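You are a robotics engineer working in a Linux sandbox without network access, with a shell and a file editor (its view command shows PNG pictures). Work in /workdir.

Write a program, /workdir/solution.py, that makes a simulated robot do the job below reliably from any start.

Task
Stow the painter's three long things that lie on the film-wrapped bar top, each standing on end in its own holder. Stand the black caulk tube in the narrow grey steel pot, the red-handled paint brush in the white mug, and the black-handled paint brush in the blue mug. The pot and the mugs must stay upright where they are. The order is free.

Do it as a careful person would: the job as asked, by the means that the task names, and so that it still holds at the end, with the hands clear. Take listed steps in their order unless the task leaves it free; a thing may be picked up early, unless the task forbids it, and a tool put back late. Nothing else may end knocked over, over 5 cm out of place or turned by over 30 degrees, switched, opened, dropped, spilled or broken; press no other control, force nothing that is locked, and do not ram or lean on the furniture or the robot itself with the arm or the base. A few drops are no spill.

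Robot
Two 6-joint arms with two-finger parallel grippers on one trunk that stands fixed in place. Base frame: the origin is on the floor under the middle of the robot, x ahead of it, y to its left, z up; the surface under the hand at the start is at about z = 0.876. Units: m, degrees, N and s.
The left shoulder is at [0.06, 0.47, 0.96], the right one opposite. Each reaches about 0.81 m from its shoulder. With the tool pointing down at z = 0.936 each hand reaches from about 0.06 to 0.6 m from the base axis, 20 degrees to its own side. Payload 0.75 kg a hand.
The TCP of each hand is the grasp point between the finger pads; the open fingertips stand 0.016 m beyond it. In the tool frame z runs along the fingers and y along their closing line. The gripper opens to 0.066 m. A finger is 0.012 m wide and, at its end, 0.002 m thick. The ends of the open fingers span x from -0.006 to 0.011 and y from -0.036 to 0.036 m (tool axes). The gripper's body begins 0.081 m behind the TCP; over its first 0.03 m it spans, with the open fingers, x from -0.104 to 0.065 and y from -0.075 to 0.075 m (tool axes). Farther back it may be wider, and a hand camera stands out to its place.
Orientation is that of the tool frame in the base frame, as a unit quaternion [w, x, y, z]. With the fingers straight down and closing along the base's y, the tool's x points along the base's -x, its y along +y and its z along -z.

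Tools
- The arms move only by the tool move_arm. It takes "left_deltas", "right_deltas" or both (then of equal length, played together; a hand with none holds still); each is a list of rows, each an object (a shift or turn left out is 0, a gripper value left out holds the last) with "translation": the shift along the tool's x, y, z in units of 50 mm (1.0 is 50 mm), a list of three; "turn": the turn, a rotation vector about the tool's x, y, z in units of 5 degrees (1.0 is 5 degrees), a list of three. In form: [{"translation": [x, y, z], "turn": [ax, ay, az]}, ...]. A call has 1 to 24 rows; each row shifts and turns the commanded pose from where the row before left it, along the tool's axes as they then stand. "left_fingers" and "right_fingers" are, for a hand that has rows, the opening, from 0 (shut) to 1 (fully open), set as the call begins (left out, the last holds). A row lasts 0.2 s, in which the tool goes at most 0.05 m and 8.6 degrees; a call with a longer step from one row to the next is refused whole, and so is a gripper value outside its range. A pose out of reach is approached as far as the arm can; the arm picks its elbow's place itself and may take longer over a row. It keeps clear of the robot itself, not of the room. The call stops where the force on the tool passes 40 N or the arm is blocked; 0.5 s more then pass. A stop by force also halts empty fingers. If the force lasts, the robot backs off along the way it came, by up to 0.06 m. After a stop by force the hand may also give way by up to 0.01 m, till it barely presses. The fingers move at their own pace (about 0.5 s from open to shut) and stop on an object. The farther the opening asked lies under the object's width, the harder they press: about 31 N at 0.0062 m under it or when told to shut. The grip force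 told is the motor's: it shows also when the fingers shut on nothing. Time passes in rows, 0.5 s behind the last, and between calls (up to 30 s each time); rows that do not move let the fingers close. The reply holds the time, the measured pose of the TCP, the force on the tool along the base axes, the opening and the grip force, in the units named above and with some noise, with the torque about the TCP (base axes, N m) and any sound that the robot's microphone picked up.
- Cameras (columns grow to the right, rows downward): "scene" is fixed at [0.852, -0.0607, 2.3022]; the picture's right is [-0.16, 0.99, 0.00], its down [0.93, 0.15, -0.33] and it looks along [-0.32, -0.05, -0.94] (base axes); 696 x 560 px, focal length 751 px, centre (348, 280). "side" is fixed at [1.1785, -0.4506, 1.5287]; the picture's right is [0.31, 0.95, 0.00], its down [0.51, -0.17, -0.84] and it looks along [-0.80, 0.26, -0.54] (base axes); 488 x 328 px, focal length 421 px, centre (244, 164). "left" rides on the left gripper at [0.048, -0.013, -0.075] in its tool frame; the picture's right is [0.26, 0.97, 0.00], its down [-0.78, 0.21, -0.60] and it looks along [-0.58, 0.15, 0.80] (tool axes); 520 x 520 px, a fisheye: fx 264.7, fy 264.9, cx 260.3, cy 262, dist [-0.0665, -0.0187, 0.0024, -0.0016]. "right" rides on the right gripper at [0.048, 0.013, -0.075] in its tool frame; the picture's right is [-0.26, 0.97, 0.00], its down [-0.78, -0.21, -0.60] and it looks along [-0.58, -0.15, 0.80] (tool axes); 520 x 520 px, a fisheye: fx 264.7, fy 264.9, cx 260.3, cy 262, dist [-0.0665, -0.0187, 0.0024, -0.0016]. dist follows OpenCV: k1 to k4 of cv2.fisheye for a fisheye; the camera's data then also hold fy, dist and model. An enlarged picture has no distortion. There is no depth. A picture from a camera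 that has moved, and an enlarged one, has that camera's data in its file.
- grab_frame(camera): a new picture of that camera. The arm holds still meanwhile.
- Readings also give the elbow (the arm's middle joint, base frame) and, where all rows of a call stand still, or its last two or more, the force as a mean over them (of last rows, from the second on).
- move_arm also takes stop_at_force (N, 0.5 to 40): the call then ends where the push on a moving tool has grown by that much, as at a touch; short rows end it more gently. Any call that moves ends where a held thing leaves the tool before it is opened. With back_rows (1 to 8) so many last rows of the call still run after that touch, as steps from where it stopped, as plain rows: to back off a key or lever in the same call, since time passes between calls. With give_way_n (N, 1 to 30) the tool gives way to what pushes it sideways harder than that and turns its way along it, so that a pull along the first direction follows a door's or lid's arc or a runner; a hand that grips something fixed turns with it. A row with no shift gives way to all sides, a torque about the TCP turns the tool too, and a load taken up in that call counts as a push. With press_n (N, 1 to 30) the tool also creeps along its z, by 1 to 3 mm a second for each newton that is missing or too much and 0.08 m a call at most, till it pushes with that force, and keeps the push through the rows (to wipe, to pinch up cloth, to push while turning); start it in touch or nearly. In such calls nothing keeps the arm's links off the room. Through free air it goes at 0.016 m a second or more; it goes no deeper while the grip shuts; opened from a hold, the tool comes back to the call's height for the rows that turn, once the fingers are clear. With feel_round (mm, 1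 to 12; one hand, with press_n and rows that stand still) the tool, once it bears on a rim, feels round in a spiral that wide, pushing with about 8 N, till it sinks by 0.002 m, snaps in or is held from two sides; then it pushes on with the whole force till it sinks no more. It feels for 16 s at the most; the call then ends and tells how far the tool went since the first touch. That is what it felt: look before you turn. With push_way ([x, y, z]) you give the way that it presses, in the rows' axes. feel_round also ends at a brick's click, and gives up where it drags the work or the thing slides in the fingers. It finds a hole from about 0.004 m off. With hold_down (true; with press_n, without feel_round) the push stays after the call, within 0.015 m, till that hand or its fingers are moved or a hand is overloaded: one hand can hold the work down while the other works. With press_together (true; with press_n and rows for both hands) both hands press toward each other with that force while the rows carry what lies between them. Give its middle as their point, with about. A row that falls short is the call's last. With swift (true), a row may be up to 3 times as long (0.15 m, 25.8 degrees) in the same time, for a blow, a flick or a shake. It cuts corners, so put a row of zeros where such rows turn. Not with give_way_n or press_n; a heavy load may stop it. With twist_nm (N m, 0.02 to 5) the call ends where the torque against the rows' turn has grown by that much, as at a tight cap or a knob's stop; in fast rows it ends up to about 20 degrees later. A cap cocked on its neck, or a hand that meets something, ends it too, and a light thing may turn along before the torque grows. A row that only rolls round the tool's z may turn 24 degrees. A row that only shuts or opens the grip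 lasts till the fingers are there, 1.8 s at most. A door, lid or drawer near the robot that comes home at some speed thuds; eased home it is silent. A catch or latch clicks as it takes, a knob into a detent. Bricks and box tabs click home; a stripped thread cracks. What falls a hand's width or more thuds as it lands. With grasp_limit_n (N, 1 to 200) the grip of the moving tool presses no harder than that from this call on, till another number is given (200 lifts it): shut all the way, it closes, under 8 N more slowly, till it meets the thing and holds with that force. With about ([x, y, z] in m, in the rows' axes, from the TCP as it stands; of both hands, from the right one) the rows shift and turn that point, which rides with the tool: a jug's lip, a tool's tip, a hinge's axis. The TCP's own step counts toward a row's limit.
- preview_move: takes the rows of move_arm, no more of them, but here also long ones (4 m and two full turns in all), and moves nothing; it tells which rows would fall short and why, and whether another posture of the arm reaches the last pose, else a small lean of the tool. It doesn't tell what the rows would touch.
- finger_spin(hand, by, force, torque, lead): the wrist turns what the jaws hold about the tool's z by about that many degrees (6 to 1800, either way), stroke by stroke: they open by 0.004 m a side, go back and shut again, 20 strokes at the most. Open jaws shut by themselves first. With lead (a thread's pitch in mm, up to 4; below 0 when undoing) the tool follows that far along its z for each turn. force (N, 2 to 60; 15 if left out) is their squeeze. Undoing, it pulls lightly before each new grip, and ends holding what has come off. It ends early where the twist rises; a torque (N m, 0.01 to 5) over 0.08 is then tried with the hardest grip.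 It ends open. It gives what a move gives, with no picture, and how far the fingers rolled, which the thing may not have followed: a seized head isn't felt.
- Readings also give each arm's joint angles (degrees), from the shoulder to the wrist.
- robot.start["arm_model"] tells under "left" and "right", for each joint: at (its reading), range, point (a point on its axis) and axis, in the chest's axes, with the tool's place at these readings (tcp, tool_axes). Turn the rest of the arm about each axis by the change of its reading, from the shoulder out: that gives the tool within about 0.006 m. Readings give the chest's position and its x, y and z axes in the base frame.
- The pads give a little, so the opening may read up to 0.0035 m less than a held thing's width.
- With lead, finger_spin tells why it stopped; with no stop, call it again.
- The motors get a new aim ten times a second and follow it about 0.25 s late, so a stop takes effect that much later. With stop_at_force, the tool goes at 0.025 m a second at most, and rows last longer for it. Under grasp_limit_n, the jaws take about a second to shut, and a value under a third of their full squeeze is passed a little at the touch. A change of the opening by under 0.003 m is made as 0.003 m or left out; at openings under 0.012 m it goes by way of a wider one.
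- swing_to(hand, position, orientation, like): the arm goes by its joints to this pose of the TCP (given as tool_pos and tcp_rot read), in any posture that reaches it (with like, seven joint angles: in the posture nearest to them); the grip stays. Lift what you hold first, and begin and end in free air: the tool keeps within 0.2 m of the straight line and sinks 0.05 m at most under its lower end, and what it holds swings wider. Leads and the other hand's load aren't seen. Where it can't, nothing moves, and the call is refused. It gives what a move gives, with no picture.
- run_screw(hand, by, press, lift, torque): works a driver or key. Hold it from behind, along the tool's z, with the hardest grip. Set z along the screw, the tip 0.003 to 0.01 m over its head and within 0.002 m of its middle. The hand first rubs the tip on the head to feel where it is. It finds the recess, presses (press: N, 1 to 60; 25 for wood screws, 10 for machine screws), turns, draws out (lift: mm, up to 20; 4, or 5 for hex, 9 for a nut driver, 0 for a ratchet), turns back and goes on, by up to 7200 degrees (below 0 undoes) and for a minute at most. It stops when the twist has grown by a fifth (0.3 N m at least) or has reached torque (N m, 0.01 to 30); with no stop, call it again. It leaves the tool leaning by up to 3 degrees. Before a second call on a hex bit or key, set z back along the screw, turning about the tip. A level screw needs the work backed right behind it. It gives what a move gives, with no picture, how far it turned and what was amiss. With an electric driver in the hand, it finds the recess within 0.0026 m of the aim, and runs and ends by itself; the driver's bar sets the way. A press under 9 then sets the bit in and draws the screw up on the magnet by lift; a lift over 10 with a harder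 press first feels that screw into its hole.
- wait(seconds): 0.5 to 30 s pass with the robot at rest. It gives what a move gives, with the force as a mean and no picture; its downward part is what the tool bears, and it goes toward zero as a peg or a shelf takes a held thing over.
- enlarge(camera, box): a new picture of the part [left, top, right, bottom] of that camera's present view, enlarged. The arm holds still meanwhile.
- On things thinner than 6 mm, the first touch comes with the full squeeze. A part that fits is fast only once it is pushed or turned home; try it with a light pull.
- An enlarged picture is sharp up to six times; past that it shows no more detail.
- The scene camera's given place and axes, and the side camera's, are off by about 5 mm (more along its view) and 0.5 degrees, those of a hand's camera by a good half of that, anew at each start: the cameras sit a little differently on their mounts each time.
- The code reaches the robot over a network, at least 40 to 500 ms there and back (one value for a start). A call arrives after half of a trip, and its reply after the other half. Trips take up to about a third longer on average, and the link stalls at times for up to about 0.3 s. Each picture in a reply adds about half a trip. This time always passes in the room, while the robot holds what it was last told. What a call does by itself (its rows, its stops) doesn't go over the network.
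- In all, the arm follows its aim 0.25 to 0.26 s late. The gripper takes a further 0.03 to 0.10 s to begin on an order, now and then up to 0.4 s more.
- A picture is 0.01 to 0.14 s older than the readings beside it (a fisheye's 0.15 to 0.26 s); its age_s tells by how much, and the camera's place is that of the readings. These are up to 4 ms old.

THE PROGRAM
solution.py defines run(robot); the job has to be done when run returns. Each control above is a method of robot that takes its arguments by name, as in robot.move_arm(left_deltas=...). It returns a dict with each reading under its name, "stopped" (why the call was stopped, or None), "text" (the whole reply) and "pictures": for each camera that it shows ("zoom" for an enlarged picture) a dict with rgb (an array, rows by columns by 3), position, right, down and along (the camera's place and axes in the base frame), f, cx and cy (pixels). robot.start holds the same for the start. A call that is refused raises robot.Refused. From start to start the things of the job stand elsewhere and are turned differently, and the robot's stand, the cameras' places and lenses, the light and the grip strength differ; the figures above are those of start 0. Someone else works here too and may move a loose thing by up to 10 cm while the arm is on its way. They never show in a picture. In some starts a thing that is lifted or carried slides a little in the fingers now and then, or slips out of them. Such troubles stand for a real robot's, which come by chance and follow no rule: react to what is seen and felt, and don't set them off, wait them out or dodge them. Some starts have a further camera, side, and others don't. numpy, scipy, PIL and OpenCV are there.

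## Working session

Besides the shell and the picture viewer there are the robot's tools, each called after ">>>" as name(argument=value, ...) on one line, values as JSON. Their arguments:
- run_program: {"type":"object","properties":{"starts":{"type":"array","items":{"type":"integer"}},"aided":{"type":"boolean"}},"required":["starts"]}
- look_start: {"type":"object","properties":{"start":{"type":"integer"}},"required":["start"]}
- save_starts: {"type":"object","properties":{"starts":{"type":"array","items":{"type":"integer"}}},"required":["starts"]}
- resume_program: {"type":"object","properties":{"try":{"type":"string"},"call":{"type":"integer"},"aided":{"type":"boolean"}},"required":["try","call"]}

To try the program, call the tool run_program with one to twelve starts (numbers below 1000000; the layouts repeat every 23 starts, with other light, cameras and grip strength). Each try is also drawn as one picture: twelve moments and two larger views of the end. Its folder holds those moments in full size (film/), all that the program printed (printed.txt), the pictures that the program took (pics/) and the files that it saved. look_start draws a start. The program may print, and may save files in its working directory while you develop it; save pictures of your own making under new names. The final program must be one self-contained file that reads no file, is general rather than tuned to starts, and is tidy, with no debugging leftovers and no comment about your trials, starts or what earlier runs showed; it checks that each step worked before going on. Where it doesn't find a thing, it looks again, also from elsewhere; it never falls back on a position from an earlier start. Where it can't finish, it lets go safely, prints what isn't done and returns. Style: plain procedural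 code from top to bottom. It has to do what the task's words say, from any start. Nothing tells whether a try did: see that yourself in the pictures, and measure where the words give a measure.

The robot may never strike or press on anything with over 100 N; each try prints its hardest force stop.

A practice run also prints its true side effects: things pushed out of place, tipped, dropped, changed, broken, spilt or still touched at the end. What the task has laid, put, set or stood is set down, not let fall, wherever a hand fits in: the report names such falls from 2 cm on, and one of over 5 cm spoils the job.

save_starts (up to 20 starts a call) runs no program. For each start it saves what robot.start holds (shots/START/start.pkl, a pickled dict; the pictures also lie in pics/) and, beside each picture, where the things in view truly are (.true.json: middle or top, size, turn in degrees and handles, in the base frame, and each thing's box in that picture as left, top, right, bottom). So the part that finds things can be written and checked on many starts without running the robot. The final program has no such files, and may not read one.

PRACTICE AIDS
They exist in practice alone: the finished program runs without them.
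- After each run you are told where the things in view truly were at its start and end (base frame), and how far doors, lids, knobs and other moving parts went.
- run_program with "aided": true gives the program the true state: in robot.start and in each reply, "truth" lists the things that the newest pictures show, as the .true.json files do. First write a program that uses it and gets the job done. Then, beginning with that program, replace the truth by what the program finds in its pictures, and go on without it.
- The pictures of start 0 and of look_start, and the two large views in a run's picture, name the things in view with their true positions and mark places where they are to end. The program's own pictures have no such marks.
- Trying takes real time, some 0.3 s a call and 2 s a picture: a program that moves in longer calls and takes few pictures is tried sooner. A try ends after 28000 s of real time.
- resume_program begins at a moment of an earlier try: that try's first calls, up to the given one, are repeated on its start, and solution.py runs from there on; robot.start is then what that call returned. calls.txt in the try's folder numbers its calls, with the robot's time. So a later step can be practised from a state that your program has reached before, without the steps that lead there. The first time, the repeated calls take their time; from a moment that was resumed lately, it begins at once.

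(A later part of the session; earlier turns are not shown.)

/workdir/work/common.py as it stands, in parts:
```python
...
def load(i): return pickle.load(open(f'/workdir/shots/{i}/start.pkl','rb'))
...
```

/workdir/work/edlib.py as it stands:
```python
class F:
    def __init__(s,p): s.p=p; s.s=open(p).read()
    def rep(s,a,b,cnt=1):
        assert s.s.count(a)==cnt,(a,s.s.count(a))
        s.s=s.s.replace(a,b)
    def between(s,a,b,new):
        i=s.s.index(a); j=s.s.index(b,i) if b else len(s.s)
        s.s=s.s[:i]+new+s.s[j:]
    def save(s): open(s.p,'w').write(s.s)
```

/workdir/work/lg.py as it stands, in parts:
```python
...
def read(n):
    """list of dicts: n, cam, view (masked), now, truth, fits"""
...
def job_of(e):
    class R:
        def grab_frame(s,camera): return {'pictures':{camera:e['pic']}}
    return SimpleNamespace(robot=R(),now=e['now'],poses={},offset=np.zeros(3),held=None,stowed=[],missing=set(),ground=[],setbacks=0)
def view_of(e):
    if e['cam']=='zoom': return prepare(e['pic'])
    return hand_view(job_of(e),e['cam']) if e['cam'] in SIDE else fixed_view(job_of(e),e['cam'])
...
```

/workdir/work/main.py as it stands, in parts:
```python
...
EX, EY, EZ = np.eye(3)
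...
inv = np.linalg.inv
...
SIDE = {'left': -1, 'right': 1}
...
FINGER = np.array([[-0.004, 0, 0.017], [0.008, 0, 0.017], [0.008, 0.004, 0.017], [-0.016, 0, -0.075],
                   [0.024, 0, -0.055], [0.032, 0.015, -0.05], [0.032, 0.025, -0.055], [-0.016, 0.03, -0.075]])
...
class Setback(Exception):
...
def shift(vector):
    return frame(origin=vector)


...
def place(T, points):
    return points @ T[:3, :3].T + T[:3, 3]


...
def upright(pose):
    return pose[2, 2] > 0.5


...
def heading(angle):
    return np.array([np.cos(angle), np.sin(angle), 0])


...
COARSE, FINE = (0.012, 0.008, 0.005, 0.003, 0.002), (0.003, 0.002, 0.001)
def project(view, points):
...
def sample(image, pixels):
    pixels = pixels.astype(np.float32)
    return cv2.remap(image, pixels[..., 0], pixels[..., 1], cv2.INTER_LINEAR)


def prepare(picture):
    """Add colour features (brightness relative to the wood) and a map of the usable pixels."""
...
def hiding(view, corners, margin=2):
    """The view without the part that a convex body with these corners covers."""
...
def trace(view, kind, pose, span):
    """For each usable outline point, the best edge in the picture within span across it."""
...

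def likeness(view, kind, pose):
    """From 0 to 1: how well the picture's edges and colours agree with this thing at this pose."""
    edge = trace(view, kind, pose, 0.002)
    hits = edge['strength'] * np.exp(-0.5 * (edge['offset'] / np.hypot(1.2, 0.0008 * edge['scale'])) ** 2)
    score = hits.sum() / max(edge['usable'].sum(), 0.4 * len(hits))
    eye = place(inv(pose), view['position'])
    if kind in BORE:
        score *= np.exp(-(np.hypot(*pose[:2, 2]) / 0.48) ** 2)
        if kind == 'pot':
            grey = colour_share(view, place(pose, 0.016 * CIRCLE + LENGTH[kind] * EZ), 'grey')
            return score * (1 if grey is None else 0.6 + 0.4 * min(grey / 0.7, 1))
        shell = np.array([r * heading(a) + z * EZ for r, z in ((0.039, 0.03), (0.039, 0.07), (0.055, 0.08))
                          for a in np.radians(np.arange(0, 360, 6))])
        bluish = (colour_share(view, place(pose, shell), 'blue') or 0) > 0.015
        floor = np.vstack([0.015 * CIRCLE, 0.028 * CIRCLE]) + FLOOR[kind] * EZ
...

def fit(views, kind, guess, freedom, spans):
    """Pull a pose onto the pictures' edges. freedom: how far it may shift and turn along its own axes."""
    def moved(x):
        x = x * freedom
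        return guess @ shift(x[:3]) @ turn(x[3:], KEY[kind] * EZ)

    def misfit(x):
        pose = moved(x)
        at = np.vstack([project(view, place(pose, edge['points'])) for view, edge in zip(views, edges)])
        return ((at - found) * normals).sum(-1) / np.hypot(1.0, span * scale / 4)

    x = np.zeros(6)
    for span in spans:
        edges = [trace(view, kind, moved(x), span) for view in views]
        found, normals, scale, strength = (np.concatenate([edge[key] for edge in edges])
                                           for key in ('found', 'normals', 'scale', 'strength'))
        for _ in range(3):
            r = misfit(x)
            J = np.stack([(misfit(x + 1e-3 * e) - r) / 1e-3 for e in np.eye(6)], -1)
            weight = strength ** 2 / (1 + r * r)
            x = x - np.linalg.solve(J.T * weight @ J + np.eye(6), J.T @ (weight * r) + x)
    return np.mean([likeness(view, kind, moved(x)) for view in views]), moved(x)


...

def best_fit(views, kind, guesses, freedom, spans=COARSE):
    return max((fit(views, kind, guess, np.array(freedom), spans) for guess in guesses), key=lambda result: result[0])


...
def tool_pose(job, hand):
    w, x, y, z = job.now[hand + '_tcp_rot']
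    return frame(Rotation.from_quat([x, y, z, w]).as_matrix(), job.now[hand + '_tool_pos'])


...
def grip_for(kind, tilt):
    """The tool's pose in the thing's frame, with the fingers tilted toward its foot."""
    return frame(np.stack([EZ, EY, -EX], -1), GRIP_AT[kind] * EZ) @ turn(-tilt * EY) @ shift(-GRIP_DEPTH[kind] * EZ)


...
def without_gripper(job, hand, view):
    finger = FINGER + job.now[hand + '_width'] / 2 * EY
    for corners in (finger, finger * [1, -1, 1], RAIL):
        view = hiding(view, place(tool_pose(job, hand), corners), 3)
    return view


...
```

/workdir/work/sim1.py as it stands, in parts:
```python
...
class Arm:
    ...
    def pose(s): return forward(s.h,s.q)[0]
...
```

View /workdir/work/a.png

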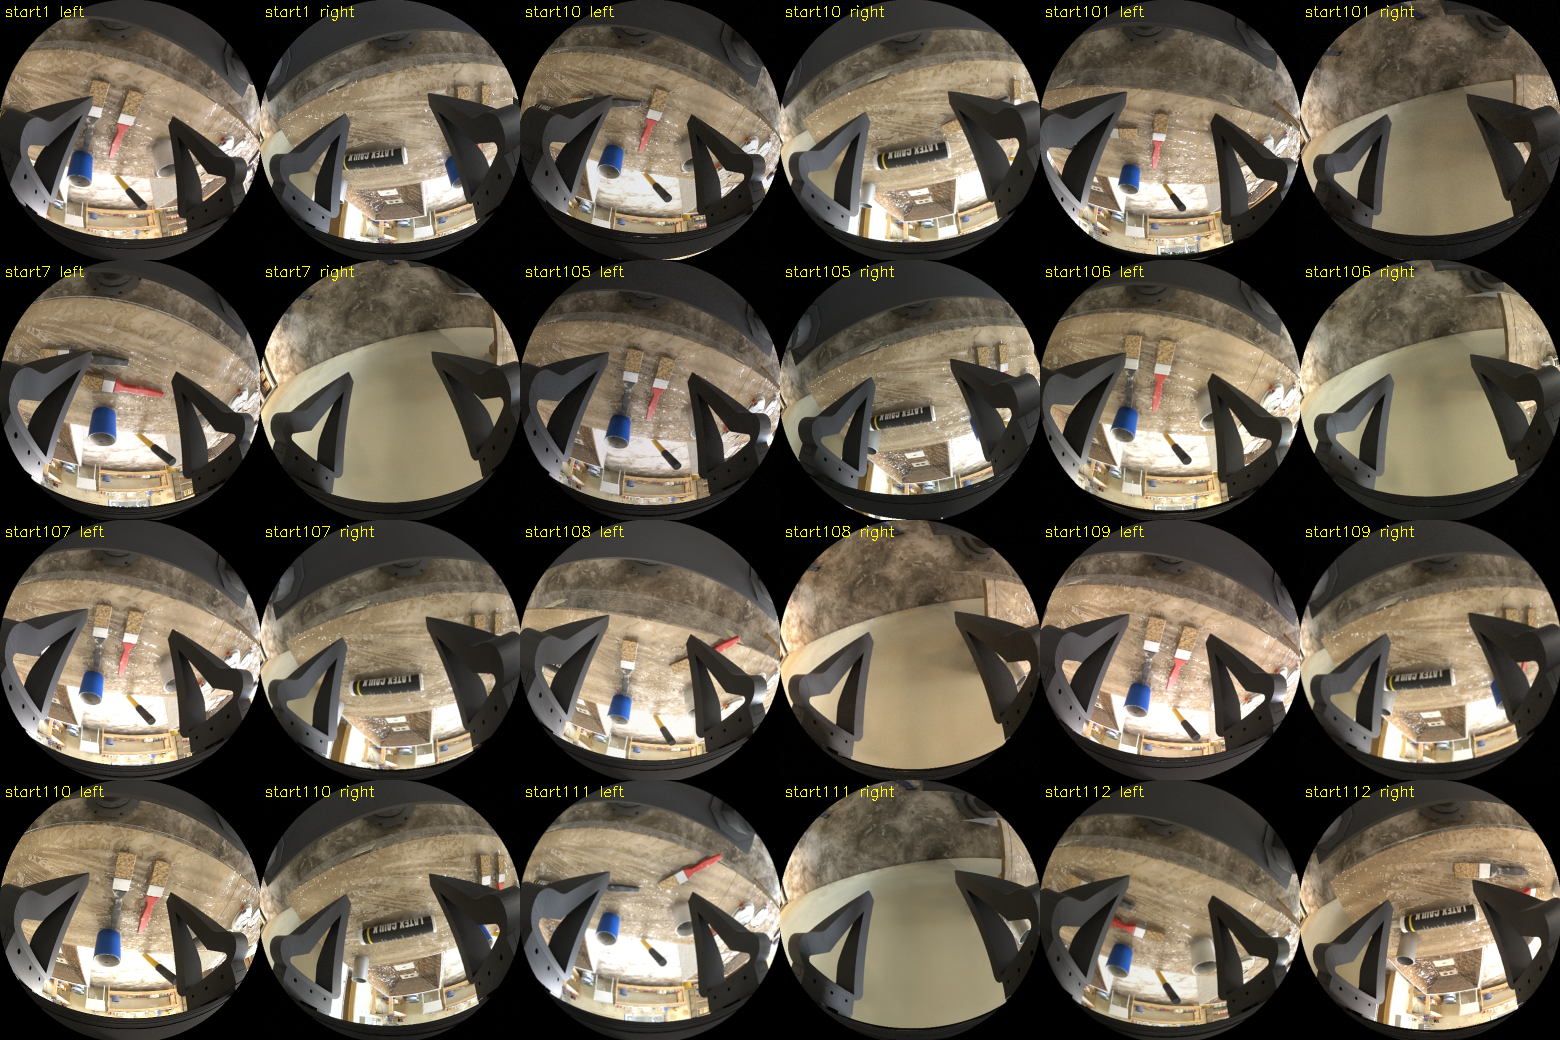

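```bash
cd /workdir/work; cat > wb2.py <<'E'
from lg import *
import os
def finger_rgb(e):
    job=job_of(e); h=e['cam']; v=dict(e['pic'],clear=np.ones(e['pic']['rgb'].shape[:2],np.float32))
    finger = FINGER + job.now[h + '_width'] / 2 * EY
    for corners in (finger, finger * [1, -1, 1]):
        v=hiding(v,place(tool_pose(job,h),corners),0)
    m=(v['clear']<0.5); yy,xx=np.indices(m.shape); m&=np.hypot(xx-260,yy-260)<235
    rgb=v['rgb'][m].astype(float); L=rgb.mean(-1)
    r=(rgb[:,0]-rgb[:,1])/(L+15); b=(rgb[:,2]-(rgb[:,0]+rgb[:,1])/2)/(L+15)
    k=(L>25)&(L<np.percentile(L,75))
    return np.median(L[k]),np.median(r[k]),np.median(b[k]),rgb[k].mean(0)
for d in sorted(glob.glob('/workdir/runs/020_*')+glob.glob('/workdir/runs/019_*')):
    n=os.path.basename(d); E=read(f"{int(n[:3])}:{n[9:]}")
    for h in ('left','right'):
        F=np.array([finger_rgb(e)[:3] for e in E if e['cam']==h])
        if not len(F): continue
        s=f"{n} {h:5s} finger L {F[:,0].mean():.0f} red {F[:,1].mean():.3f}±{F[:,1].std():.3f} blue {F[:,2].mean():.3f}±{F[:,2].std():.3f} |"
        for e in E:
            if e['cam']==h:
                for f in e['fits'][:1]:
                    if f[0]=='fit' and f[1] in('red','black') and f[2]>0.45 and not upright(f[3]):
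                        v=view_of(e); P=place(f[3],np.array([[0.007*np.sign(place(inv(f[3]),v['position'])[0]),y,z] for y in (-.005,0,.005) for z in (0.145,0.15,0.155)]))
                        s+=' L'+str(np.round(sample(v['features'],project(v,P)[None])[0].mean(0)[1:],2)); break
                else: continue
                break
        for e in E:
            if e['cam']==h and len(e['fits'])>0 and e['fits'][0][0]=='held' and e['fits'][0][1]!='tube' and e['fits'][0][2]>0:
                v=view_of(e); g=tool_pose(job_of(e),h)@inv(grip_for('black',0.26)); P=place(g,np.array([[0.007,y,z] for y in (-.005,0,.005) for z in (0.148,0.15,0.152)]))
                s+=' H'+str(np.round(sample(v['features'],project(v,P)[None])[0].mean(0)[1:],2))+str(np.round(finger_rgb(e)[1:3],2))
                break
        print(s)
E
OMP_NUM_THREADS=1 python3 wb2.py
```

```text
019_start1 left  finger L 48 red 0.047±0.013 blue -0.063±0.031 | L[ 0.03 -0.05] H[ 0.1  -0.16][ 0.05 -0.07]
019_start1 right finger L 50 red 0.012±0.007 blue -0.012±0.018 |
019_start10 left  finger L 42 red 0.039±0.012 blue -0.066±0.024 | L[ 0.03 -0.06] H[ 0.08 -0.15][ 0.03 -0.05]
019_start10 right finger L 49 red 0.021±0.002 blue -0.055±0.005 |
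019_start101 left  finger L 49 red 0.038±0.012 blue -0.061±0.026 | L[ 0.03 -0.08] H[ 0.11 -0.19][ 0.04 -0.07]
019_start101 right finger L 42 red 0.058±0.003 blue -0.078±0.009 |
019_start7 left  finger L 44 red 0.042±0.012 blue -0.071±0.022 | L[ 0.02 -0.04] H[ 0.08 -0.15][ 0.04 -0.06]
019_start7 right finger L 46 red 0.028±0.006 blue -0.053±0.008 |
020_start105 left  finger L 39 red 0.037±0.011 blue -0.055±0.030 | L[ 0.02 -0.03] H[ 0.07 -0.12][ 0.04 -0.05]
020_start105 right finger L 47 red 0.005±0.008 blue -0.045±0.008 |
020_start106 left  finger L 45 red 0.042±0.014 blue -0.110±0.037 | L[ 0.03 -0.08] H[ 0.07 -0.16][ 0.04 -0.09]
020_start106 right finger L 54 red 0.028±0.004 blue -0.087±0.005 |
020_start107 left  finger L 43 red 0.046±0.012 blue -0.076±0.029 | L[ 0.03 -0.05] H[ 0.09 -0.15][ 0.04 -0.06]
020_start107 right finger L 44 red 0.026±0.005 blue -0.061±0.006 |
020_start108 left  finger L 50 red 0.035±0.006 blue -0.056±0.018 | L[ 0.01 -0.03] H[ 0.06 -0.11][ 0.03 -0.05]
020_start108 right finger L 50 red 0.082±0.007 blue -0.110±0.013 |
020_start109 left  finger L 43 red 0.076±0.011 blue -0.086±0.022 | L[ 0.05 -0.06] H[ 0.12 -0.16][ 0.07 -0.08]
020_start109 right finger L 49 red 0.048±0.003 blue -0.088±0.004 |
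020_start110 left  finger L 43 red 0.050±0.012 blue -0.112±0.025 | L[ 0.03 -0.08] H[ 0.12 -0.22][ 0.04 -0.11]
020_start110 right finger L 47 red 0.023±0.005 blue -0.072±0.011 |
020_start111 left  finger L 50 red 0.008±0.012 blue -0.025±0.023 | L[-0.   -0.02] H[ 0.06 -0.13][ 0.   -0.02]
020_start111 right finger L 51 red 0.021±0.004 blue -0.045±0.012 |
020_start112 left  finger L 50 red 0.032±0.008 blue -0.070±0.014 | L[ 0.03 -0.1 ] H[ 0.1 -0.2][ 0.04 -0.08]
020_start112 right finger L 50 red 0.075±0.006 blue -0.121±0.015 | L[ 0.05 -0.09] H[ 0.18 -0.3 ][ 0.08 -0.13]
```

```bash
cd /workdir/work; cp main.py main_v6.py; python3 - <<'E'
from edlib import F
f=F('main.py')
f.rep('''def likeness(view, kind, pose):
    """From 0 to 1: how well the picture's edges and colours agree with this thing at this pose."""
    edge = trace(view, kind, pose, 0.002)
    hits = edge['strength'] * np.exp(-0.5 * (edge['offset'] / np.hypot(1.2, 0.0008 * edge['scale'])) ** 2)
    score = hits.sum() / max(edge['usable'].sum(), 0.4 * len(hits))
    eye = place(inv(pose), view['position'])
''','''def edge_match(view, kind, pose):
    """From 0 to 1: how well the picture's edges agree with this thing at this pose."""
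    edge = trace(view, kind, pose, 0.002)
    hits = edge['strength'] * np.exp(-0.5 * (edge['offset'] / np.hypot(1.2, 0.0008 * edge['scale'])) ** 2)
    return hits.sum() / max(edge['usable'].sum(), 0.4 * len(hits))


def likeness(view, kind, pose):
    """From 0 to 1: how well the picture's edges and colours agree with this thing at this pose."""
    score, eye = edge_match(view, kind, pose), place(inv(pose), view['position'])
''')
f.rep('''def fit(views, kind, guess, freedom, spans):''','''def fit(views, kind, guess, freedom, spans, judge=likeness):''')
f.rep('''    return np.mean([likeness(view, kind, moved(x)) for view in views]), moved(x)''','''    return np.mean([judge(view, kind, moved(x)) for view in views]), moved(x)''')
f.rep('''def best_fit(views, kind, guesses, freedom, spans=COARSE):
    return max((fit(views, kind, guess, np.array(freedom), spans) for guess in guesses), key=lambda result: result[0])
''','''def best_fit(views, kind, guesses, freedom, spans=COARSE, judge=likeness):
    fits = [fit(views, kind, guess, np.array(freedom), spans, judge) for guess in guesses]
    return max(fits, key=lambda result: result[0])
''')
f.save()
E
cat > hb2.py <<'E'
from lg import *
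import os
from multiprocessing import Pool
def work(d):
    n=os.path.basename(d); out=[]
    try: E=read(f"{int(n[:3])}:{n[9:]}")
    except Exception as ex: return []
    for e in E:
        if e['cam'] in SIDE and e['fits'] and e['fits'][0][0]=='held' and e['fits'][0][1]!='tube' and e['fits'][0][2]>0 and e['now'][e['cam']+'_width']<0.05:
            kind=e['fits'][0][1]; v=view_of(e); tool=tool_pose(job_of(e),e['cam'])
            guesses = [tool @ inv(grip_for(kind, tilt)) @ shift(slid * EZ) for tilt in np.radians(np.arange(-25, 36, 5)) for slid in np.arange(-0.03, 0.035, 0.01)]
            R=[fit([v],kind,g,np.array((0.004, 0.003, 0.008, 0.03, 0.08, 0.05)),COARSE,edge_match) for g in guesses]
            R.sort(key=lambda r:-r[0]); s,p=R[0]; G=inv(p)@tool
            other=[r for r in R if np.linalg.norm((r[1]-p)[:3,3])>0.01]
            G2=inv(other[0][1])@tool
            out.append(f"{n} #{e['n']} {kind} edge {s:.2f} like {likeness(v,kind,p):.2f} tcp {np.round(G[:3,3]*1000,1)} tilt {np.degrees(np.arcsin(-G[2,2])):.1f} | vs old {np.linalg.norm((e['fits'][0][3]-p)[:3,3])*1000:.1f} mm | second {other[0][0]:.2f} at {np.linalg.norm((other[0][1]-p)[:3,3])*1000:.0f} mm tilt {np.degrees(np.arcsin(-G2[2,2])):.1f}")
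    return out
if __name__=='__main__':
    with Pool(2) as P:
        for o in P.imap(work,sorted(glob.glob('/workdir/runs/01[4-9]_*')+glob.glob('/workdir/runs/020_*'))): 
            for l in o: print(l,flush=True)
E
time OMP_NUM_THREADS=1 python3 hb2.py
```

```text
014_start1 #73 black edge 0.41 like 0.20 tcp [ 20.5  -1.2 155.4] tilt 5.9 | vs old 46.8 mm | second 0.33 at 13 mm tilt 12.8
014_start1 #78 black edge 0.62 like 0.62 tcp [ 13.3  -2.2 155.1] tilt 14.5 | vs old 8.3 mm | second 0.52 at 16 mm tilt 9.6
014_start1 #81 black edge 0.77 like 0.77 tcp [ 13.3  -2.2 154.9] tilt 14.1 | vs old 0.9 mm | second 0.54 at 19 mm tilt 23.1
014_start1 #177 red edge 0.45 like 0.23 tcp [ 15.9  -4.1 151.6] tilt 14.5 | vs old 35.1 mm | second 0.43 at 22 mm tilt 25.2
014_start1 #182 red edge 0.87 like 0.87 tcp [ 16.1  -1.4 153.3] tilt 16.7 | vs old 1.9 mm | second 0.65 at 13 mm tilt 22.1
014_start1 #185 red edge 0.84 like 0.84 tcp [ 15.8  -1.6 153.6] tilt 17.4 | vs old 1.6 mm | second 0.61 at 22 mm tilt 26.8
014_start10 #126 black edge 0.66 like 0.66 tcp [ 17.4  -1.8 151.4] tilt 2.2 | vs old 0.6 mm | second 0.60 at 10 mm tilt 7.8
014_start10 #132 black edge 0.80 like 0.80 tcp [ 13.7  -1.2 148.9] tilt 3.4 | vs old 0.5 mm | second 0.51 at 25 mm tilt 16.4
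014_start10 #200 red edge 0.52 like 0.28 tcp [ 10.8  -1.7 150.1] tilt 15.6 | vs old 26.1 mm | second 0.44 at 11 mm tilt 9.6
014_start10 #205 red edge 0.87 like 0.87 tcp [ 12.8  -0.2 151.3] tilt 13.6 | vs old 0.3 mm | second 0.64 at 15 mm tilt 21.1
014_start10 #208 red edge 0.87 like 0.87 tcp [ 12.7  -0.5 151.7] tilt 13.8 | vs old 0.7 mm | second 0.65 at 15 mm tilt 21.4
014_start10 #225 red edge 0.86 like 0.86 tcp [ 12.9  -0.6 151.2] tilt 13.4 | vs old 0.8 mm | second 0.60 at 13 mm tilt 18.7
014_start10 #241 red edge 0.88 like 0.88 tcp [ 13.1  -0.6 151.2] tilt 13.8 | vs old 1.0 mm | second 0.62 at 14 mm tilt 19.6
014_start4 #110 black edge 0.35 like 0.19 tcp [ 13.4   1.1 146.8] tilt 17.7 | vs old 28.9 mm | second 0.34 at 42 mm tilt 1.5
014_start4 #133 black edge 0.41 like 0.40 tcp [ 12.7   0.9 146. ] tilt 7.8 | vs old 10.5 mm | second 0.40 at 25 mm tilt 14.6
014_start4 #138 black edge 0.78 like 0.78 tcp [ 15.9   0.3 147.4] tilt 7.5 | vs old 0.9 mm | second 0.56 at 19 mm tilt 17.3
014_start4 #141 black edge 0.78 like 0.78 tcp [1.610e+01 1.000e-01 1.477e+02] tilt 7.4 | vs old 0.3 mm | second 0.50 at 21 mm tilt 18.4
014_start4 #187 red edge 0.49 like 0.30 tcp [ 17.7   0.  150.9] tilt 8.5 | vs old 31.2 mm | second 0.43 at 20 mm tilt 19.0
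014_start4 #192 red edge 0.81 like 0.81 tcp [ 15.2   1.2 148.4] tilt 10.8 | vs old 0.7 mm | second 0.61 at 14 mm tilt 16.3
014_start4 #195 red edge 0.84 like 0.84 tcp [ 15.9   0.7 148.6] tilt 11.5 | vs old 0.6 mm | second 0.59 at 13 mm tilt 9.8
018_start101 #122 black edge 0.58 like 0.58 tcp [  4.8   2.3 153.7] tilt 17.7 | vs old 0.0 mm | second 0.56 at 11 mm tilt 20.7
018_start101 #125 black edge 0.76 like 0.76 tcp [  6.3   0.9 153.9] tilt 20.8 | vs old 0.0 mm | second 0.57 at 15 mm tilt 26.9
018_start101 #136 black edge 0.69 like 0.69 tcp [  6.5   0.5 154.1] tilt 20.7 | vs old 0.0 mm | second 0.52 at 33 mm tilt 11.8
018_start101 #148 black edge 0.69 like 0.69 tcp [  6.5   1.2 154.3] tilt 20.8 | vs old 0.0 mm | second 0.53 at 23 mm tilt 13.7
018_start101 #159 black edge 0.68 like 0.68 tcp [  5.9   0.5 154.1] tilt 20.5 | vs old 0.0 mm | second 0.53 at 25 mm tilt 12.6
018_start101 #171 black edge 0.69 like 0.69 tcp [  6.3   0.6 153.8] tilt 20.8 | vs old 0.0 mm | second 0.53 at 27 mm tilt 12.2
018_start101 #219 red edge 0.81 like 0.81 tcp [  4.9   1.2 149.5] tilt 11.5 | vs old 0.0 mm | second 0.57 at 12 mm tilt 10.3
018_start101 #275 black edge 0.66 like 0.66 tcp [  4.5   1.  150.6] tilt 10.9 | vs old 0.0 mm | second 0.52 at 14 mm tilt 17.8
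018_start101 #287 black edge 0.74 like 0.74 tcp [  4.8   0.9 150.7] tilt 10.6 | vs old 0.0 mm | second 0.56 at 15 mm tilt 17.9
018_start101 #299 black edge 0.75 like 0.75 tcp [  4.6   0.7 150.7] tilt 10.4 | vs old 0.0 mm | second 0.61 at 12 mm tilt 16.3
018_start101 #311 black edge 0.74 like 0.74 tcp [  4.8   0.7 150.5] tilt 10.3 | vs old 0.0 mm | second 0.55 at 16 mm tilt 18.2
018_start101 #324 black edge 0.73 like 0.73 tcp [  5.    0.8 150.8] tilt 10.2 | vs old 0.0 mm | second 0.54 at 19 mm tilt 19.5
018_start101 #336 black edge 0.76 like 0.76 tcp [  4.8   0.9 151. ] tilt 10.4 | vs old 0.0 mm | second 0.61 at 13 mm tilt 16.7
018_start101 #380 black edge 0.68 like 0.68 tcp [  3.7   0.8 151.7] tilt 9.5 | vs old 0.0 mm | second 0.55 at 12 mm tilt 6.0
018_start101 #393 black edge 0.75 like 0.75 tcp [  3.8   1.3 151.6] tilt 9.5 | vs old 0.0 mm | second 0.57 at 15 mm tilt 16.9
018_start101 #407 black edge 0.76 like 0.76 tcp [  4.    1.2 152.4] tilt 9.2 | vs old 0.0 mm | second 0.59 at 17 mm tilt 17.5
018_start101 #420 black edge 0.75 like 0.75 tcp [  3.8   1.  151.6] tilt 9.2 | vs old 0.0 mm | second 0.55 at 17 mm tilt 17.4
018_start101 #432 black edge 0.77 like 0.77 tcp [  3.8   1.  151.7] tilt 8.9 | vs old 0.0 mm | second 0.61 at 17 mm tilt 17.2
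018_start101 #444 black edge 0.77 like 0.77 tcp [  4.1   1.  151.6] tilt 9.1 | vs old 0.0 mm | second 0.60 at 17 mm tilt 17.5
018_start101 #490 black edge 0.67 like 0.67 tcp [  4.4   1.  151.7] tilt 10.2 | vs old 0.0 mm | second 0.57 at 12 mm tilt 16.1
018_start101 #502 black edge 0.74 like 0.74 tcp [  4.1   0.9 151.5] tilt 9.5 | vs old 0.0 mm | second 0.58 at 14 mm tilt 16.6
018_start101 #514 black edge 0.75 like 0.75 tcp [  4.5   0.7 151.7] tilt 9.5 | vs old 0.0 mm | second 0.58 at 16 mm tilt 17.3
018_start101 #526 black edge 0.75 like 0.75 tcp [  4.    0.9 151.7] tilt 9.9 | vs old 0.0 mm | second 0.57 at 16 mm tilt 17.8
018_start101 #538 black edge 0.73 like 0.73 tcp [  4.3   1.3 151.6] tilt 10.0 | vs old 0.0 mm | second 0.47 at 10 mm tilt 8.5
018_start101 #550 black edge 0.74 like 0.74 tcp [  4.2   1.1 151.5] tilt 9.5 | vs old 0.0 mm | second 0.58 at 15 mm tilt 16.8
018_start102 #116 black edge 0.75 like 0.75 tcp [  8.   -0.6 149.7] tilt 7.1 | vs old 0.0 mm | second 0.45 at 15 mm tilt 8.8
018_start102 #166 red edge 0.80 like 0.80 tcp [  7.9  -0.6 153.5] tilt 15.5 | vs old 0.0 mm | second 0.60 at 13 mm tilt 21.3
018_start103 #101 black edge 0.68 like 0.68 tcp [  6.4  -1.9 155.5] tilt 14.4 | vs old 0.0 mm | second 0.46 at 15 mm tilt 18.3
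018_start103 #105 black edge 0.67 like 0.67 tcp [  6.8  -2.  156.2] tilt 14.2 | vs old 0.0 mm | second 0.52 at 17 mm tilt 20.8
018_start103 #109 black edge 0.68 like 0.68 tcp [  6.8  -2.1 156. ] tilt 14.1 | vs old 0.0 mm | second 0.53 at 16 mm tilt 20.4
018_start103 #113 black edge 0.68 like 0.68 tcp [  7.   -2.2 155.8] tilt 14.1 | vs old 0.0 mm | second 0.51 at 16 mm tilt 20.6
018_start103 #117 black edge 0.70 like 0.70 tcp [  7.3  -1.7 156. ] tilt 14.1 | vs old 0.0 mm | second 0.52 at 20 mm tilt 22.1
018_start103 #121 black edge 0.68 like 0.68 tcp [  6.9  -1.8 156. ] tilt 14.2 | vs old 0.0 mm | second 0.51 at 18 mm tilt 21.4
018_start103 #163 black edge 0.67 like 0.67 tcp [ 10.8  -2.  152.4] tilt 17.3 | vs old 0.0 mm | second 0.47 at 20 mm tilt 18.4
018_start103 #178 black edge 0.69 like 0.69 tcp [ 11.   -2.  152.2] tilt 17.2 | vs old 0.0 mm | second 0.51 at 14 mm tilt 20.8
018_start103 #182 black edge 0.68 like 0.68 tcp [ 11.1  -2.1 152.5] tilt 17.2 | vs old 0.0 mm | second 0.50 at 13 mm tilt 20.9
018_start103 #186 black edge 0.66 like 0.66 tcp [ 11.2  -2.1 152.1] tilt 17.5 | vs old 0.0 mm | second 0.48 at 14 mm tilt 21.5
018_start103 #190 black edge 0.69 like 0.69 tcp [ 10.9  -2.  152.2] tilt 17.4 | vs old 0.0 mm | second 0.49 at 19 mm tilt 18.7
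018_start103 #194 black edge 0.69 like 0.69 tcp [ 11.   -1.9 152.4] tilt 17.3 | vs old 0.0 mm | second 0.49 at 15 mm tilt 21.3
018_start103 #235 red edge 0.82 like 0.82 tcp [  8.4  -1.9 154.6] tilt 17.2 | vs old 0.0 mm | second 0.58 at 17 mm tilt 18.5
018_start103 #249 red edge 0.83 like 0.83 tcp [  7.9  -1.6 154.2] tilt 17.3 | vs old 0.0 mm | second 0.59 at 17 mm tilt 18.6
018_start103 #271 red edge 0.84 like 0.84 tcp [  8.4  -1.7 154.3] tilt 17.7 | vs old 0.0 mm | second 0.57 at 17 mm tilt 18.7
018_start103 #326 black edge 0.68 like 0.68 tcp [  9.1  -2.1 150.7] tilt 13.9 | vs old 0.0 mm | second 0.52 at 22 mm tilt 22.6
018_start103 #330 black edge 0.74 like 0.74 tcp [  9.   -2.2 150.8] tilt 14.2 | vs old 0.0 mm | second 0.50 at 15 mm tilt 15.5
018_start103 #334 black edge 0.69 like 0.69 tcp [  8.9  -2.3 151.1] tilt 15.3 | vs old 0.0 mm | second 0.53 at 18 mm tilt 22.9
018_start104 #104 black edge 0.71 like 0.71 tcp [ 10.3   1.7 151.3] tilt 2.8 | vs old 0.0 mm | second 0.57 at 11 mm tilt -0.9
018_start104 #154 red edge 0.83 like 0.83 tcp [  9.2   2.4 151.8] tilt 12.9 | vs old 0.0 mm | second 0.59 at 19 mm tilt 22.1
019_start1 #109 black edge 0.63 like 0.63 tcp [ 13.1  -3.  148. ] tilt 4.5 | vs old 0.0 mm | second 0.52 at 23 mm tilt 14.8
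019_start1 #196 red edge 0.86 like 0.86 tcp [ 13.3  -1.9 150.6] tilt 16.0 | vs old 0.0 mm | second 0.62 at 13 mm tilt 17.3
019_start10 #102 black edge 0.64 like 0.64 tcp [ 13.3  -1.5 150.4] tilt 4.1 | vs old 0.0 mm | second 0.55 at 24 mm tilt -2.8
019_start10 #161 red edge 0.85 like 0.85 tcp [ 12.8  -0.6 151.2] tilt 13.9 | vs old 0.0 mm | second 0.62 at 12 mm tilt 13.0
019_start101 #108 black edge 0.76 like 0.76 tcp [  4.2   0.5 149.9] tilt 10.3 | vs old 0.0 mm | second 0.55 at 17 mm tilt 18.3
019_start101 #170 red edge 0.79 like 0.79 tcp [  4.    1.4 149.3] tilt 11.3 | vs old 0.0 mm | second 0.59 at 10 mm tilt 14.5
019_start7 #117 black edge 0.77 like 0.77 tcp [  8.8  -0.6 149.2] tilt -1.8 | vs old 0.0 mm | second 0.49 at 12 mm tilt -2.9
019_start7 #185 red edge 0.85 like 0.85 tcp [  9.4  -0.6 152.5] tilt 9.2 | vs old 0.0 mm | second 0.59 at 13 mm tilt 14.4
020_start105 #97 black edge 0.60 like 0.60 tcp [  9.7   0.8 151.1] tilt 3.0 | vs old 0.0 mm | second 0.56 at 15 mm tilt 11.1
020_start105 #199 red edge 0.85 like 0.85 tcp [  6.3   1.8 151.4] tilt 6.6 | vs old 0.0 mm | second 0.60 at 13 mm tilt 5.0
020_start105 #202 red edge 0.83 like 0.83 tcp [  6.1   1.2 151.8] tilt 6.1 | vs old 0.0 mm | second 0.57 at 15 mm tilt 4.6
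020_start106 #119 black edge 0.68 like 0.68 tcp [  3.7   1.8 152.4] tilt 3.6 | vs old 0.0 mm | second 0.49 at 10 mm tilt -0.1
020_start106 #122 black edge 0.64 like 0.64 tcp [  3.6   1.9 152.2] tilt 4.6 | vs old 0.0 mm | second 0.50 at 15 mm tilt 12.1
020_start106 #182 red edge 0.80 like 0.80 tcp [  6.8   2.3 150.5] tilt 13.1 | vs old 0.0 mm | second 0.57 at 12 mm tilt 11.8
020_start107 #102 black edge 0.59 like 0.59 tcp [  9.5   1.7 149.5] tilt 1.5 | vs old 0.0 mm | second 0.53 at 13 mm tilt -2.5
020_start107 #160 red edge 0.85 like 0.85 tcp [ 12.1   2.  149.3] tilt 13.4 | vs old 0.0 mm | second 0.62 at 13 mm tilt 19.7
020_start108 #145 black edge 0.57 like 0.57 tcp [  4.9   0.8 150.4] tilt 8.8 | vs old 0.0 mm | second 0.51 at 11 mm tilt 14.3
020_start108 #209 red edge 0.86 like 0.86 tcp [  8.8   1.  148.8] tilt 6.7 | vs old 0.0 mm | second 0.62 at 17 mm tilt 13.4
020_start109 #96 black edge 0.64 like 0.64 tcp [ 13.7   1.7 149.4] tilt 3.6 | vs old 0.0 mm | second 0.57 at 19 mm tilt 13.8
020_start109 #159 red edge 0.87 like 0.87 tcp [ 11.8   1.6 149.7] tilt 12.3 | vs old 0.0 mm | second 0.64 at 10 mm tilt 16.1
020_start110 #145 black edge 0.72 like 0.72 tcp [ 12.9   1.3 154.9] tilt 18.3 | vs old 0.0 mm | second 0.61 at 17 mm tilt 25.7
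020_start110 #200 red edge 0.88 like 0.88 tcp [ 11.4   1.4 149.8] tilt 2.6 | vs old 0.0 mm | second 0.63 at 15 mm tilt 8.1
020_start110 #203 red edge 0.87 like 0.87 tcp [ 11.3   1.2 150.7] tilt 2.2 | vs old 0.0 mm | second 0.60 at 13 mm tilt 0.9
020_start111 #106 black edge 0.66 like 0.66 tcp [ 12.9   0.7 151.7] tilt 6.0 | vs old 0.0 mm | second 0.51 at 36 mm tilt -4.5
020_start111 #169 red edge 0.83 like 0.83 tcp [  9.2   0.8 149.3] tilt 6.9 | vs old 0.0 mm | second 0.64 at 11 mm tilt 11.3
020_start112 #164 black edge 0.72 like 0.21 tcp [  6.5   0.3 150.8] tilt 12.1 | vs old 64.8 mm | second 0.45 at 22 mm tilt 9.8
020_start112 #167 black edge 0.74 like 0.19 tcp [6.700e+00 1.000e-01 1.505e+02] tilt 11.5 | vs old 128.5 mm | second 0.48 at 20 mm tilt 9.7
020_start112 #170 black edge 0.71 like 0.18 tcp [  6.6   0.2 150.7] tilt 11.7 | vs old 69.2 mm | second 0.57 at 10 mm tilt 8.5
020_start112 #173 black edge 0.72 like 0.18 tcp [  6.6   0.  150.4] tilt 11.5 | vs old 63.9 mm | second 0.53 at 10 mm tilt 7.5
020_start112 #176 black edge 0.72 like 0.18 tcp [  6.    0.4 151.4] tilt 11.6 | vs old 63.8 mm | second 0.58 at 11 mm tilt 8.0
020_start112 #179 black edge 0.71 like 0.18 tcp [  6.3   0.3 150.7] tilt 11.6 | vs old 63.0 mm | second 0.57 at 10 mm tilt 8.4
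020_start112 #215 red edge 0.83 like 0.83 tcp [  9.2   0.5 154.8] tilt 16.5 | vs old 0.0 mm | second 0.57 at 19 mm tilt 25.0
020_start112 #272 black edge 0.77 like 0.25 tcp [  6.3  -0.  154. ] tilt 20.6 | vs old 70.1 mm | second 0.54 at 12 mm tilt 19.6
020_start112 #275 black edge 0.69 like 0.17 tcp [  5.8   0.2 153.7] tilt 20.0 | vs old 123.6 mm | second 0.48 at 12 mm tilt 17.2
020_start112 #278 black edge 0.70 like 0.17 tcp [  6.2  -0.2 153.5] tilt 20.0 | vs old 70.3 mm | second 0.47 at 15 mm tilt 16.5
020_start112 #281 black edge 0.69 like 0.17 tcp [  6.   -0.  153.8] tilt 19.8 | vs old 67.0 mm | second 0.48 at 11 mm tilt 17.1
020_start112 #284 black edge 0.76 like 0.19 tcp [  5.5   0.  154.6] tilt 17.5 | vs old 53.0 mm | second 0.47 at 12 mm tilt 16.5
020_start112 #326 black edge 0.69 like 0.19 tcp [  6.   -0.2 148.9] tilt 11.1 | vs old 63.2 mm | second 0.45 at 24 mm tilt 9.1
020_start112 #373 black edge 0.78 like 0.67 tcp [  6.7  -0.  147.8] tilt 3.5 | vs old 0.0 mm | second 0.58 at 11 mm tilt 8.9
020_start112 #388 black edge 0.80 like 0.42 tcp [  7.   -0.  147.7] tilt 3.2 | vs old 0.0 mm | second 0.64 at 18 mm tilt 12.3
020_start112 #398 black edge 0.82 like 0.49 tcp [ 7.200e+00 -1.000e-01  1.494e+02] tilt 4.1 | vs old 0.0 mm | second 0.63 at 17 mm tilt 12.8
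020_start112 #408 black edge 0.79 like 0.42 tcp [  7.6  -0.2 154.4] tilt 5.3 | vs old 0.2 mm | second 0.53 at 12 mm tilt 4.6
020_start112 #419 black edge 0.75 like 0.34 tcp [  7.8  -0.2 154.1] tilt 5.3 | vs old 0.0 mm | second 0.50 at 13 mm tilt 4.0
020_start112 #429 black edge 0.74 like 0.34 tcp [  7.7  -0.  154.3] tilt 5.3 | vs old 0.0 mm | second 0.50 at 13 mm tilt 4.1
real	1m19.821s
user	2m15.097s
sys	0m0.998s
```

```bash
cd /workdir/work; cat rel2.py; python3 - <<'E'
import pickle
L=pickle.load(open('/workdir/runs/020_start105/log.pkl','rb'))
for e in L:
    if e[0]=='call' and e[1]==97:
        for t in e[4]['truth']: print(t)
E
```

```text
from lg import *
for r in sys.argv[1:]:
    L=[e for e in pickle.load(open(rundir(r)+'/log.pkl','rb')) if e[0]=='call']
    for i,e in enumerate(L):
        if e[2]=='move_arm' and 1 in (e[3].get('left_fingers'),e[3].get('right_fingers')):
            h='left' if 'left_deltas' in e[3] else 'right'
            prev=[x for x in L[:i] if x[2]=='move_arm'][-1][4]
            if not(0.035<prev[h+'_width']<0.039 and prev[h+'_tool_pos'][2]>0.98): continue
            before=[x for x in L[:i] if x[2]=='grab_frame'][-1]; after=[x for x in L[i:] if x[2]=='grab_frame'][0]
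            p0=np.array([x for x in L[:L.index(before)] if x[2]=='move_arm'][-1][4][h+'_tool_pos']); p1=np.array(prev[h+'_tool_pos'])
            for name,z in (('sash brush',0.883),('paint brush',0.892)):
                tb=[t for t in before[4]['truth'] if t['name']==name and abs(t['centre'][2]-1.06)<0.03]
                if not tb: continue
                tb=tb[0]; m=[t for t in before[4]['truth'] if 'top' in t and abs(t['top'][2]-z)<0.002][0]['top']
                ta=[t for t in after[4]['truth'] if t['name']==name][0]
                c=np.array(tb['centre'])+p1-p0
                print(r,e[1],name,'set: centre off',np.round((c-m)*1000),'tilt',tb['tilt'],tb['yaw'],'| after',np.round((np.array(ta['centre'])-m)*1000),ta['tilt'],ta['yaw'])
{'name': 'latex caulk tube', 'centre': [0.544, -0.336, 1.02], 'size': [0.048, 0.046, 0.28], 'yaw': -61.0, 'tilt': 0, 'foot_top_z': [0.88, 1.16]}
{'name': 'stick pot', 'top': [0.543, -0.335, 0.88], 'size': [0.04, 0.04], 'yaw': 0.0}
{'name': 'sash brush', 'centre': [0.442, 0.15, 0.895], 'size': [0.222, 0.038, 0.016], 'yaw': 180.0, 'tilt': 0, 'foot_top_z': [0.886, 0.903]}
{'name': 'mug', 'top': [0.49, 0.307, 0.883], 'size': [0.051, 0.051], 'yaw': 0.0}
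{'name': 'paint brush', 'centre': [0.602, 0.06, 1.142], 'size': [0.222, 0.038, 0.016], 'yaw': -21.0, 'tilt': 78, 'foot_top_z': [1.031, 1.252]}
{'name': 'mug', 'top': [0.6, 0.06, 0.892], 'size': [0.051, 0.051], 'yaw': 0.0}
{'name': 'mug', 'centre': [0.617, 0.06, 0.933], 'size': [0.116, 0.078, 0.095], 'yaw': 0.0, 'tilt': 2, 'foot_top_z': [0.883, 0.982], 'handles': [[0.67, 0.06, 0.942]]}
{'name': 'mug', 'centre': [0.508, 0.307, 0.923], 'size': [0.116, 0.078, 0.095], 'yaw': 0.0, 'tilt': 0, 'foot_top_z': [0.876, 0.971], 'handles': [[0.562, 0.307, 0.931]]}
```

```bash
cd /workdir/work; cat > ft1.py <<'E'
from lg import *
import os
for d in sorted(sum([glob.glob(f'/workdir/runs/{int(a):03d}_*') for a in sys.argv[1:]],[])):
    L=[e for e in pickle.load(open(d+'/log.pkl','rb')) if e[0]=='call']; now={}; s=os.path.basename(d)
    for e in L:
        now={**now,**e[4]}
        if e[2]=='grab_frame' and e[3]['camera'] in SIDE and 0.035<now[e[3]['camera']+'_width']<0.039 and e[4].get('truth'):
            T=e[4]['truth']
            for name,z in (('sash brush',0.883),('paint brush',0.892)):
                t=[t for t in T if t['name']==name]; m=[t for t in T if 'top' in t and abs(t['top'][2]-z)<0.002]
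                if not t or not m: continue
                t=t[0]; m=np.array(m[0]['top']); a=np.radians(t['tilt']); ax=np.cos(a)*heading(np.radians(t['yaw']))+np.sin(a)*EZ
                best=None
                tool=np.array(now[e[3]['camera']+'_tool_pos'])
                if not(0.93<t['foot_top_z'][0]<1.015) or np.hypot(*(np.array(t['centre'])-m)[:2])>0.06: continue
                f1=np.array(t['centre'])-0.111*ax-m; f2=np.array(t['centre'])-0.111*ax*[-1,-1,1]-m
                s+=f" | {name[:5]} #{e[1]} z{t['foot_top_z'][0]*1000:.0f} t{t['tilt']} r {np.hypot(*f1[:2])*1000:.0f}/{np.hypot(*f2[:2])*1000:.0f}"
    print(s)
E
python3 ft1.py 19 20
```

```text
019_start1 | paint #113 z999 t79 r 9/33 | paint #120 z960 t83 r 9/18 | sash  #205 z994 t81 r 7/28 | sash  #211 z942 t81 r 5/29
019_start10 | paint #111 z1005 t81 r 16/19 | paint #118 z948 t81 r 16/19 | sash  #170 z993 t80 r 9/30 | sash  #175 z944 t80 r 7/31
019_start101 | paint #108 z1014 t96 r 24/16 | paint #111 z1014 t96 r 38/16 | paint #115 z991 t106 r 55/7 | paint #121 z959 t106 r 58/4 | sash  #178 z996 t81 r 6/30 | sash  #184 z945 t81 r 7/28
019_start7 | paint #127 z1005 t83 r 13/15 | paint #133 z951 t82 r 13/18 | sash  #195 z990 t81 r 7/28 | sash  #200 z943 t81 r 8/27
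020_start105 | paint #103 z998 t79 r 13/30 | paint #108 z951 t80 r 14/25 | sash  #208 z994 t79 r 7/36 | sash  #214 z942 t79 r 7/35
020_start106 | paint #128 z1001 t80 r 17/21 | paint #135 z954 t82 r 11/19 | sash  #189 z994 t81 r 5/30 | sash  #195 z945 t81 r 6/29
020_start107 | paint #108 z998 t82 r 11/20 | paint #114 z958 t82 r 14/16 | sash  #168 z993 t80 r 6/33 | sash  #173 z947 t80 r 6/34
020_start108 | paint #154 z993 t85 r 6/14 | paint #159 z946 t86 r 2/17 | sash  #217 z989 t80 r 7/31 | sash  #223 z942 t80 r 8/30
020_start109 | paint #102 z1002 t80 r 16/22 | paint #107 z951 t81 r 15/20 | sash  #168 z989 t80 r 6/32
020_start110 | paint #150 z1002 t80 r 10/29 | paint #156 z954 t81 r 13/21 | sash  #209 z993 t81 r 10/25 | sash  #215 z937 t84 r 5/23
020_start111 | paint #116 z1005 t82 r 15/17 | paint #123 z950 t81 r 17/18 | sash  #180 z990 t80 r 9/29 | sash  #185 z942 t80 r 11/27
020_start112 | sash  #221 z993 t80 r 8/31 | sash  #226 z945 t81 r 5/30
```

```bash
cd /workdir/work; ls ../shots | tr '\n' ' '; cat > wb3.py <<'E'
from lg import *
import os
out={h:[] for h in SIDE}
for d in sorted(glob.glob('/workdir/shots/*')):
    S=pickle.load(open(d+'/start.pkl','rb')); job=SimpleNamespace(now=S)
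    s=os.path.basename(d)
    for h in SIDE:
        v=prepare(S['pictures'][h])
        rgb=v['rgb'][without_gripper(job,h,v)['clear']<v['clear']]
        light=rgb.mean(-1)
        m=rgb[light<np.percentile(light,60)].mean(0)
        out[h].append(m/m.mean()); s+=f' {h} {m.mean():.0f} {np.round(m/m.mean(),3)}'
    print(s)
for h in SIDE: print(h,np.mean(out[h],0),np.std(out[h],0))
E
python3 wb3.py
```

```text
0 1 10 11 12 13 14 15 16 17 18 19 2 20 21 22 23 24 25 26 27 28 29 3 30 31 32 33 34 35 36 37 38 39 4 5 6 7 8 9 0 left 27 [1.002 1.018 0.981] right 33 [1.05  1.013 0.938]
1 left 35 [1.085 1.    0.915] right 40 [1.036 1.007 0.957]
10 left 30 [1.083 1.011 0.906] right 45 [1.056 1.013 0.93 ]
11 left 36 [1.042 1.014 0.944] right 32 [1.075 1.026 0.899]
12 left 46 [1.004 1.021 0.975] right 32 [1.05  1.011 0.94 ]
13 left 42 [1.112 0.988 0.9  ] right 41 [1.068 1.008 0.925]
14 left 44 [1.006 1.014 0.98 ] right 47 [1.038 1.011 0.951]
15 left 38 [1.097 1.002 0.901] right 39 [1.074 1.017 0.909]
16 left 39 [1.056 0.998 0.946] right 46 [1.023 1.019 0.958]
17 left 50 [1.099 1.008 0.893] right 52 [1.036 1.019 0.945]
18 left 33 [1.07 1.01 0.92] right 43 [1.045 1.005 0.95 ]
19 left 27 [1.064 1.01  0.927] right 14 [1.087 1.034 0.879]
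2 left 47 [1.085 0.996 0.918] right 32 [1.013 1.009 0.978]
20 left 39 [1.052 1.009 0.939] right 34 [1.017 1.023 0.961]
21 left 35 [1.069 1.001 0.93 ] right 31 [1.067 1.003 0.93 ]
22 left 27 [1.128 1.005 0.868] right 39 [1.119 0.997 0.884]
23 left 34 [1.116 1.013 0.87 ] right 36 [1.115 1.018 0.867]
24 left 40 [1.039 1.002 0.959] right 28 [1.046 1.011 0.943]
25 left 38 [1.073 1.019 0.908] right 37 [1.063 1.014 0.923]
26 left 37 [1.001 1.019 0.98 ] right 33 [1.061 1.024 0.914]
27 left 39 [1.007 1.001 0.992] right 34 [1.051 1.006 0.943]
28 left 29 [1.058 1.027 0.915] right 42 [1.107 0.998 0.895]
29 left 40 [1.04  1.013 0.947] right 43 [1.104 1.018 0.877]
3 left 42 [1.084 1.023 0.893] right 33 [1.142 1.03  0.828]
30 left 38 [1.075 1.008 0.917] right 37 [1.092 1.033 0.875]
31 left 36 [1.145 0.996 0.858] right 35 [1.098 1.015 0.887]
32 left 29 [1.132 0.998 0.869] right 29 [1.1   1.024 0.876]
33 left 47 [1.074 0.996 0.93 ] right 35 [1.086 1.012 0.902]
34 left 38 [1.046 1.003 0.951] right 37 [0.987 1.015 0.998]
35 left 33 [1.062 1.03  0.908] right 34 [1.102 1.023 0.876]
36 left 35 [1.089 1.015 0.897] right 39 [1.082 1.023 0.895]
37 left 41 [1.079 1.02  0.9  ] right 30 [1.123 1.031 0.846]
38 left 30 [1.138 0.999 0.863] right 29 [1.147 1.012 0.841]
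39 left 42 [1.091 1.006 0.903] right 38 [1.041 1.034 0.925]
4 left 43 [1.053 1.025 0.922] right 37 [1.07  1.033 0.896]
5 left 30 [1.071 1.023 0.905] right 33 [1.095 1.018 0.887]
6 left 46 [1.059 1.009 0.932] right 34 [1.052 1.03  0.918]
7 left 42 [1.063 1.005 0.932] right 33 [1.089 1.029 0.882]
8 left 40 [1.032 1.009 0.959] right 46 [1.02  1.012 0.968]
9 left 48 [1.01  1.023 0.967] right 30 [1.237 0.98  0.783]
left [1.06724483 1.00968262 0.92307254] [0.03734551 0.0099112  0.03422672]
right [1.0740842  1.01639796 0.90951784] [0.04415893 0.01136383 0.04331973]
```

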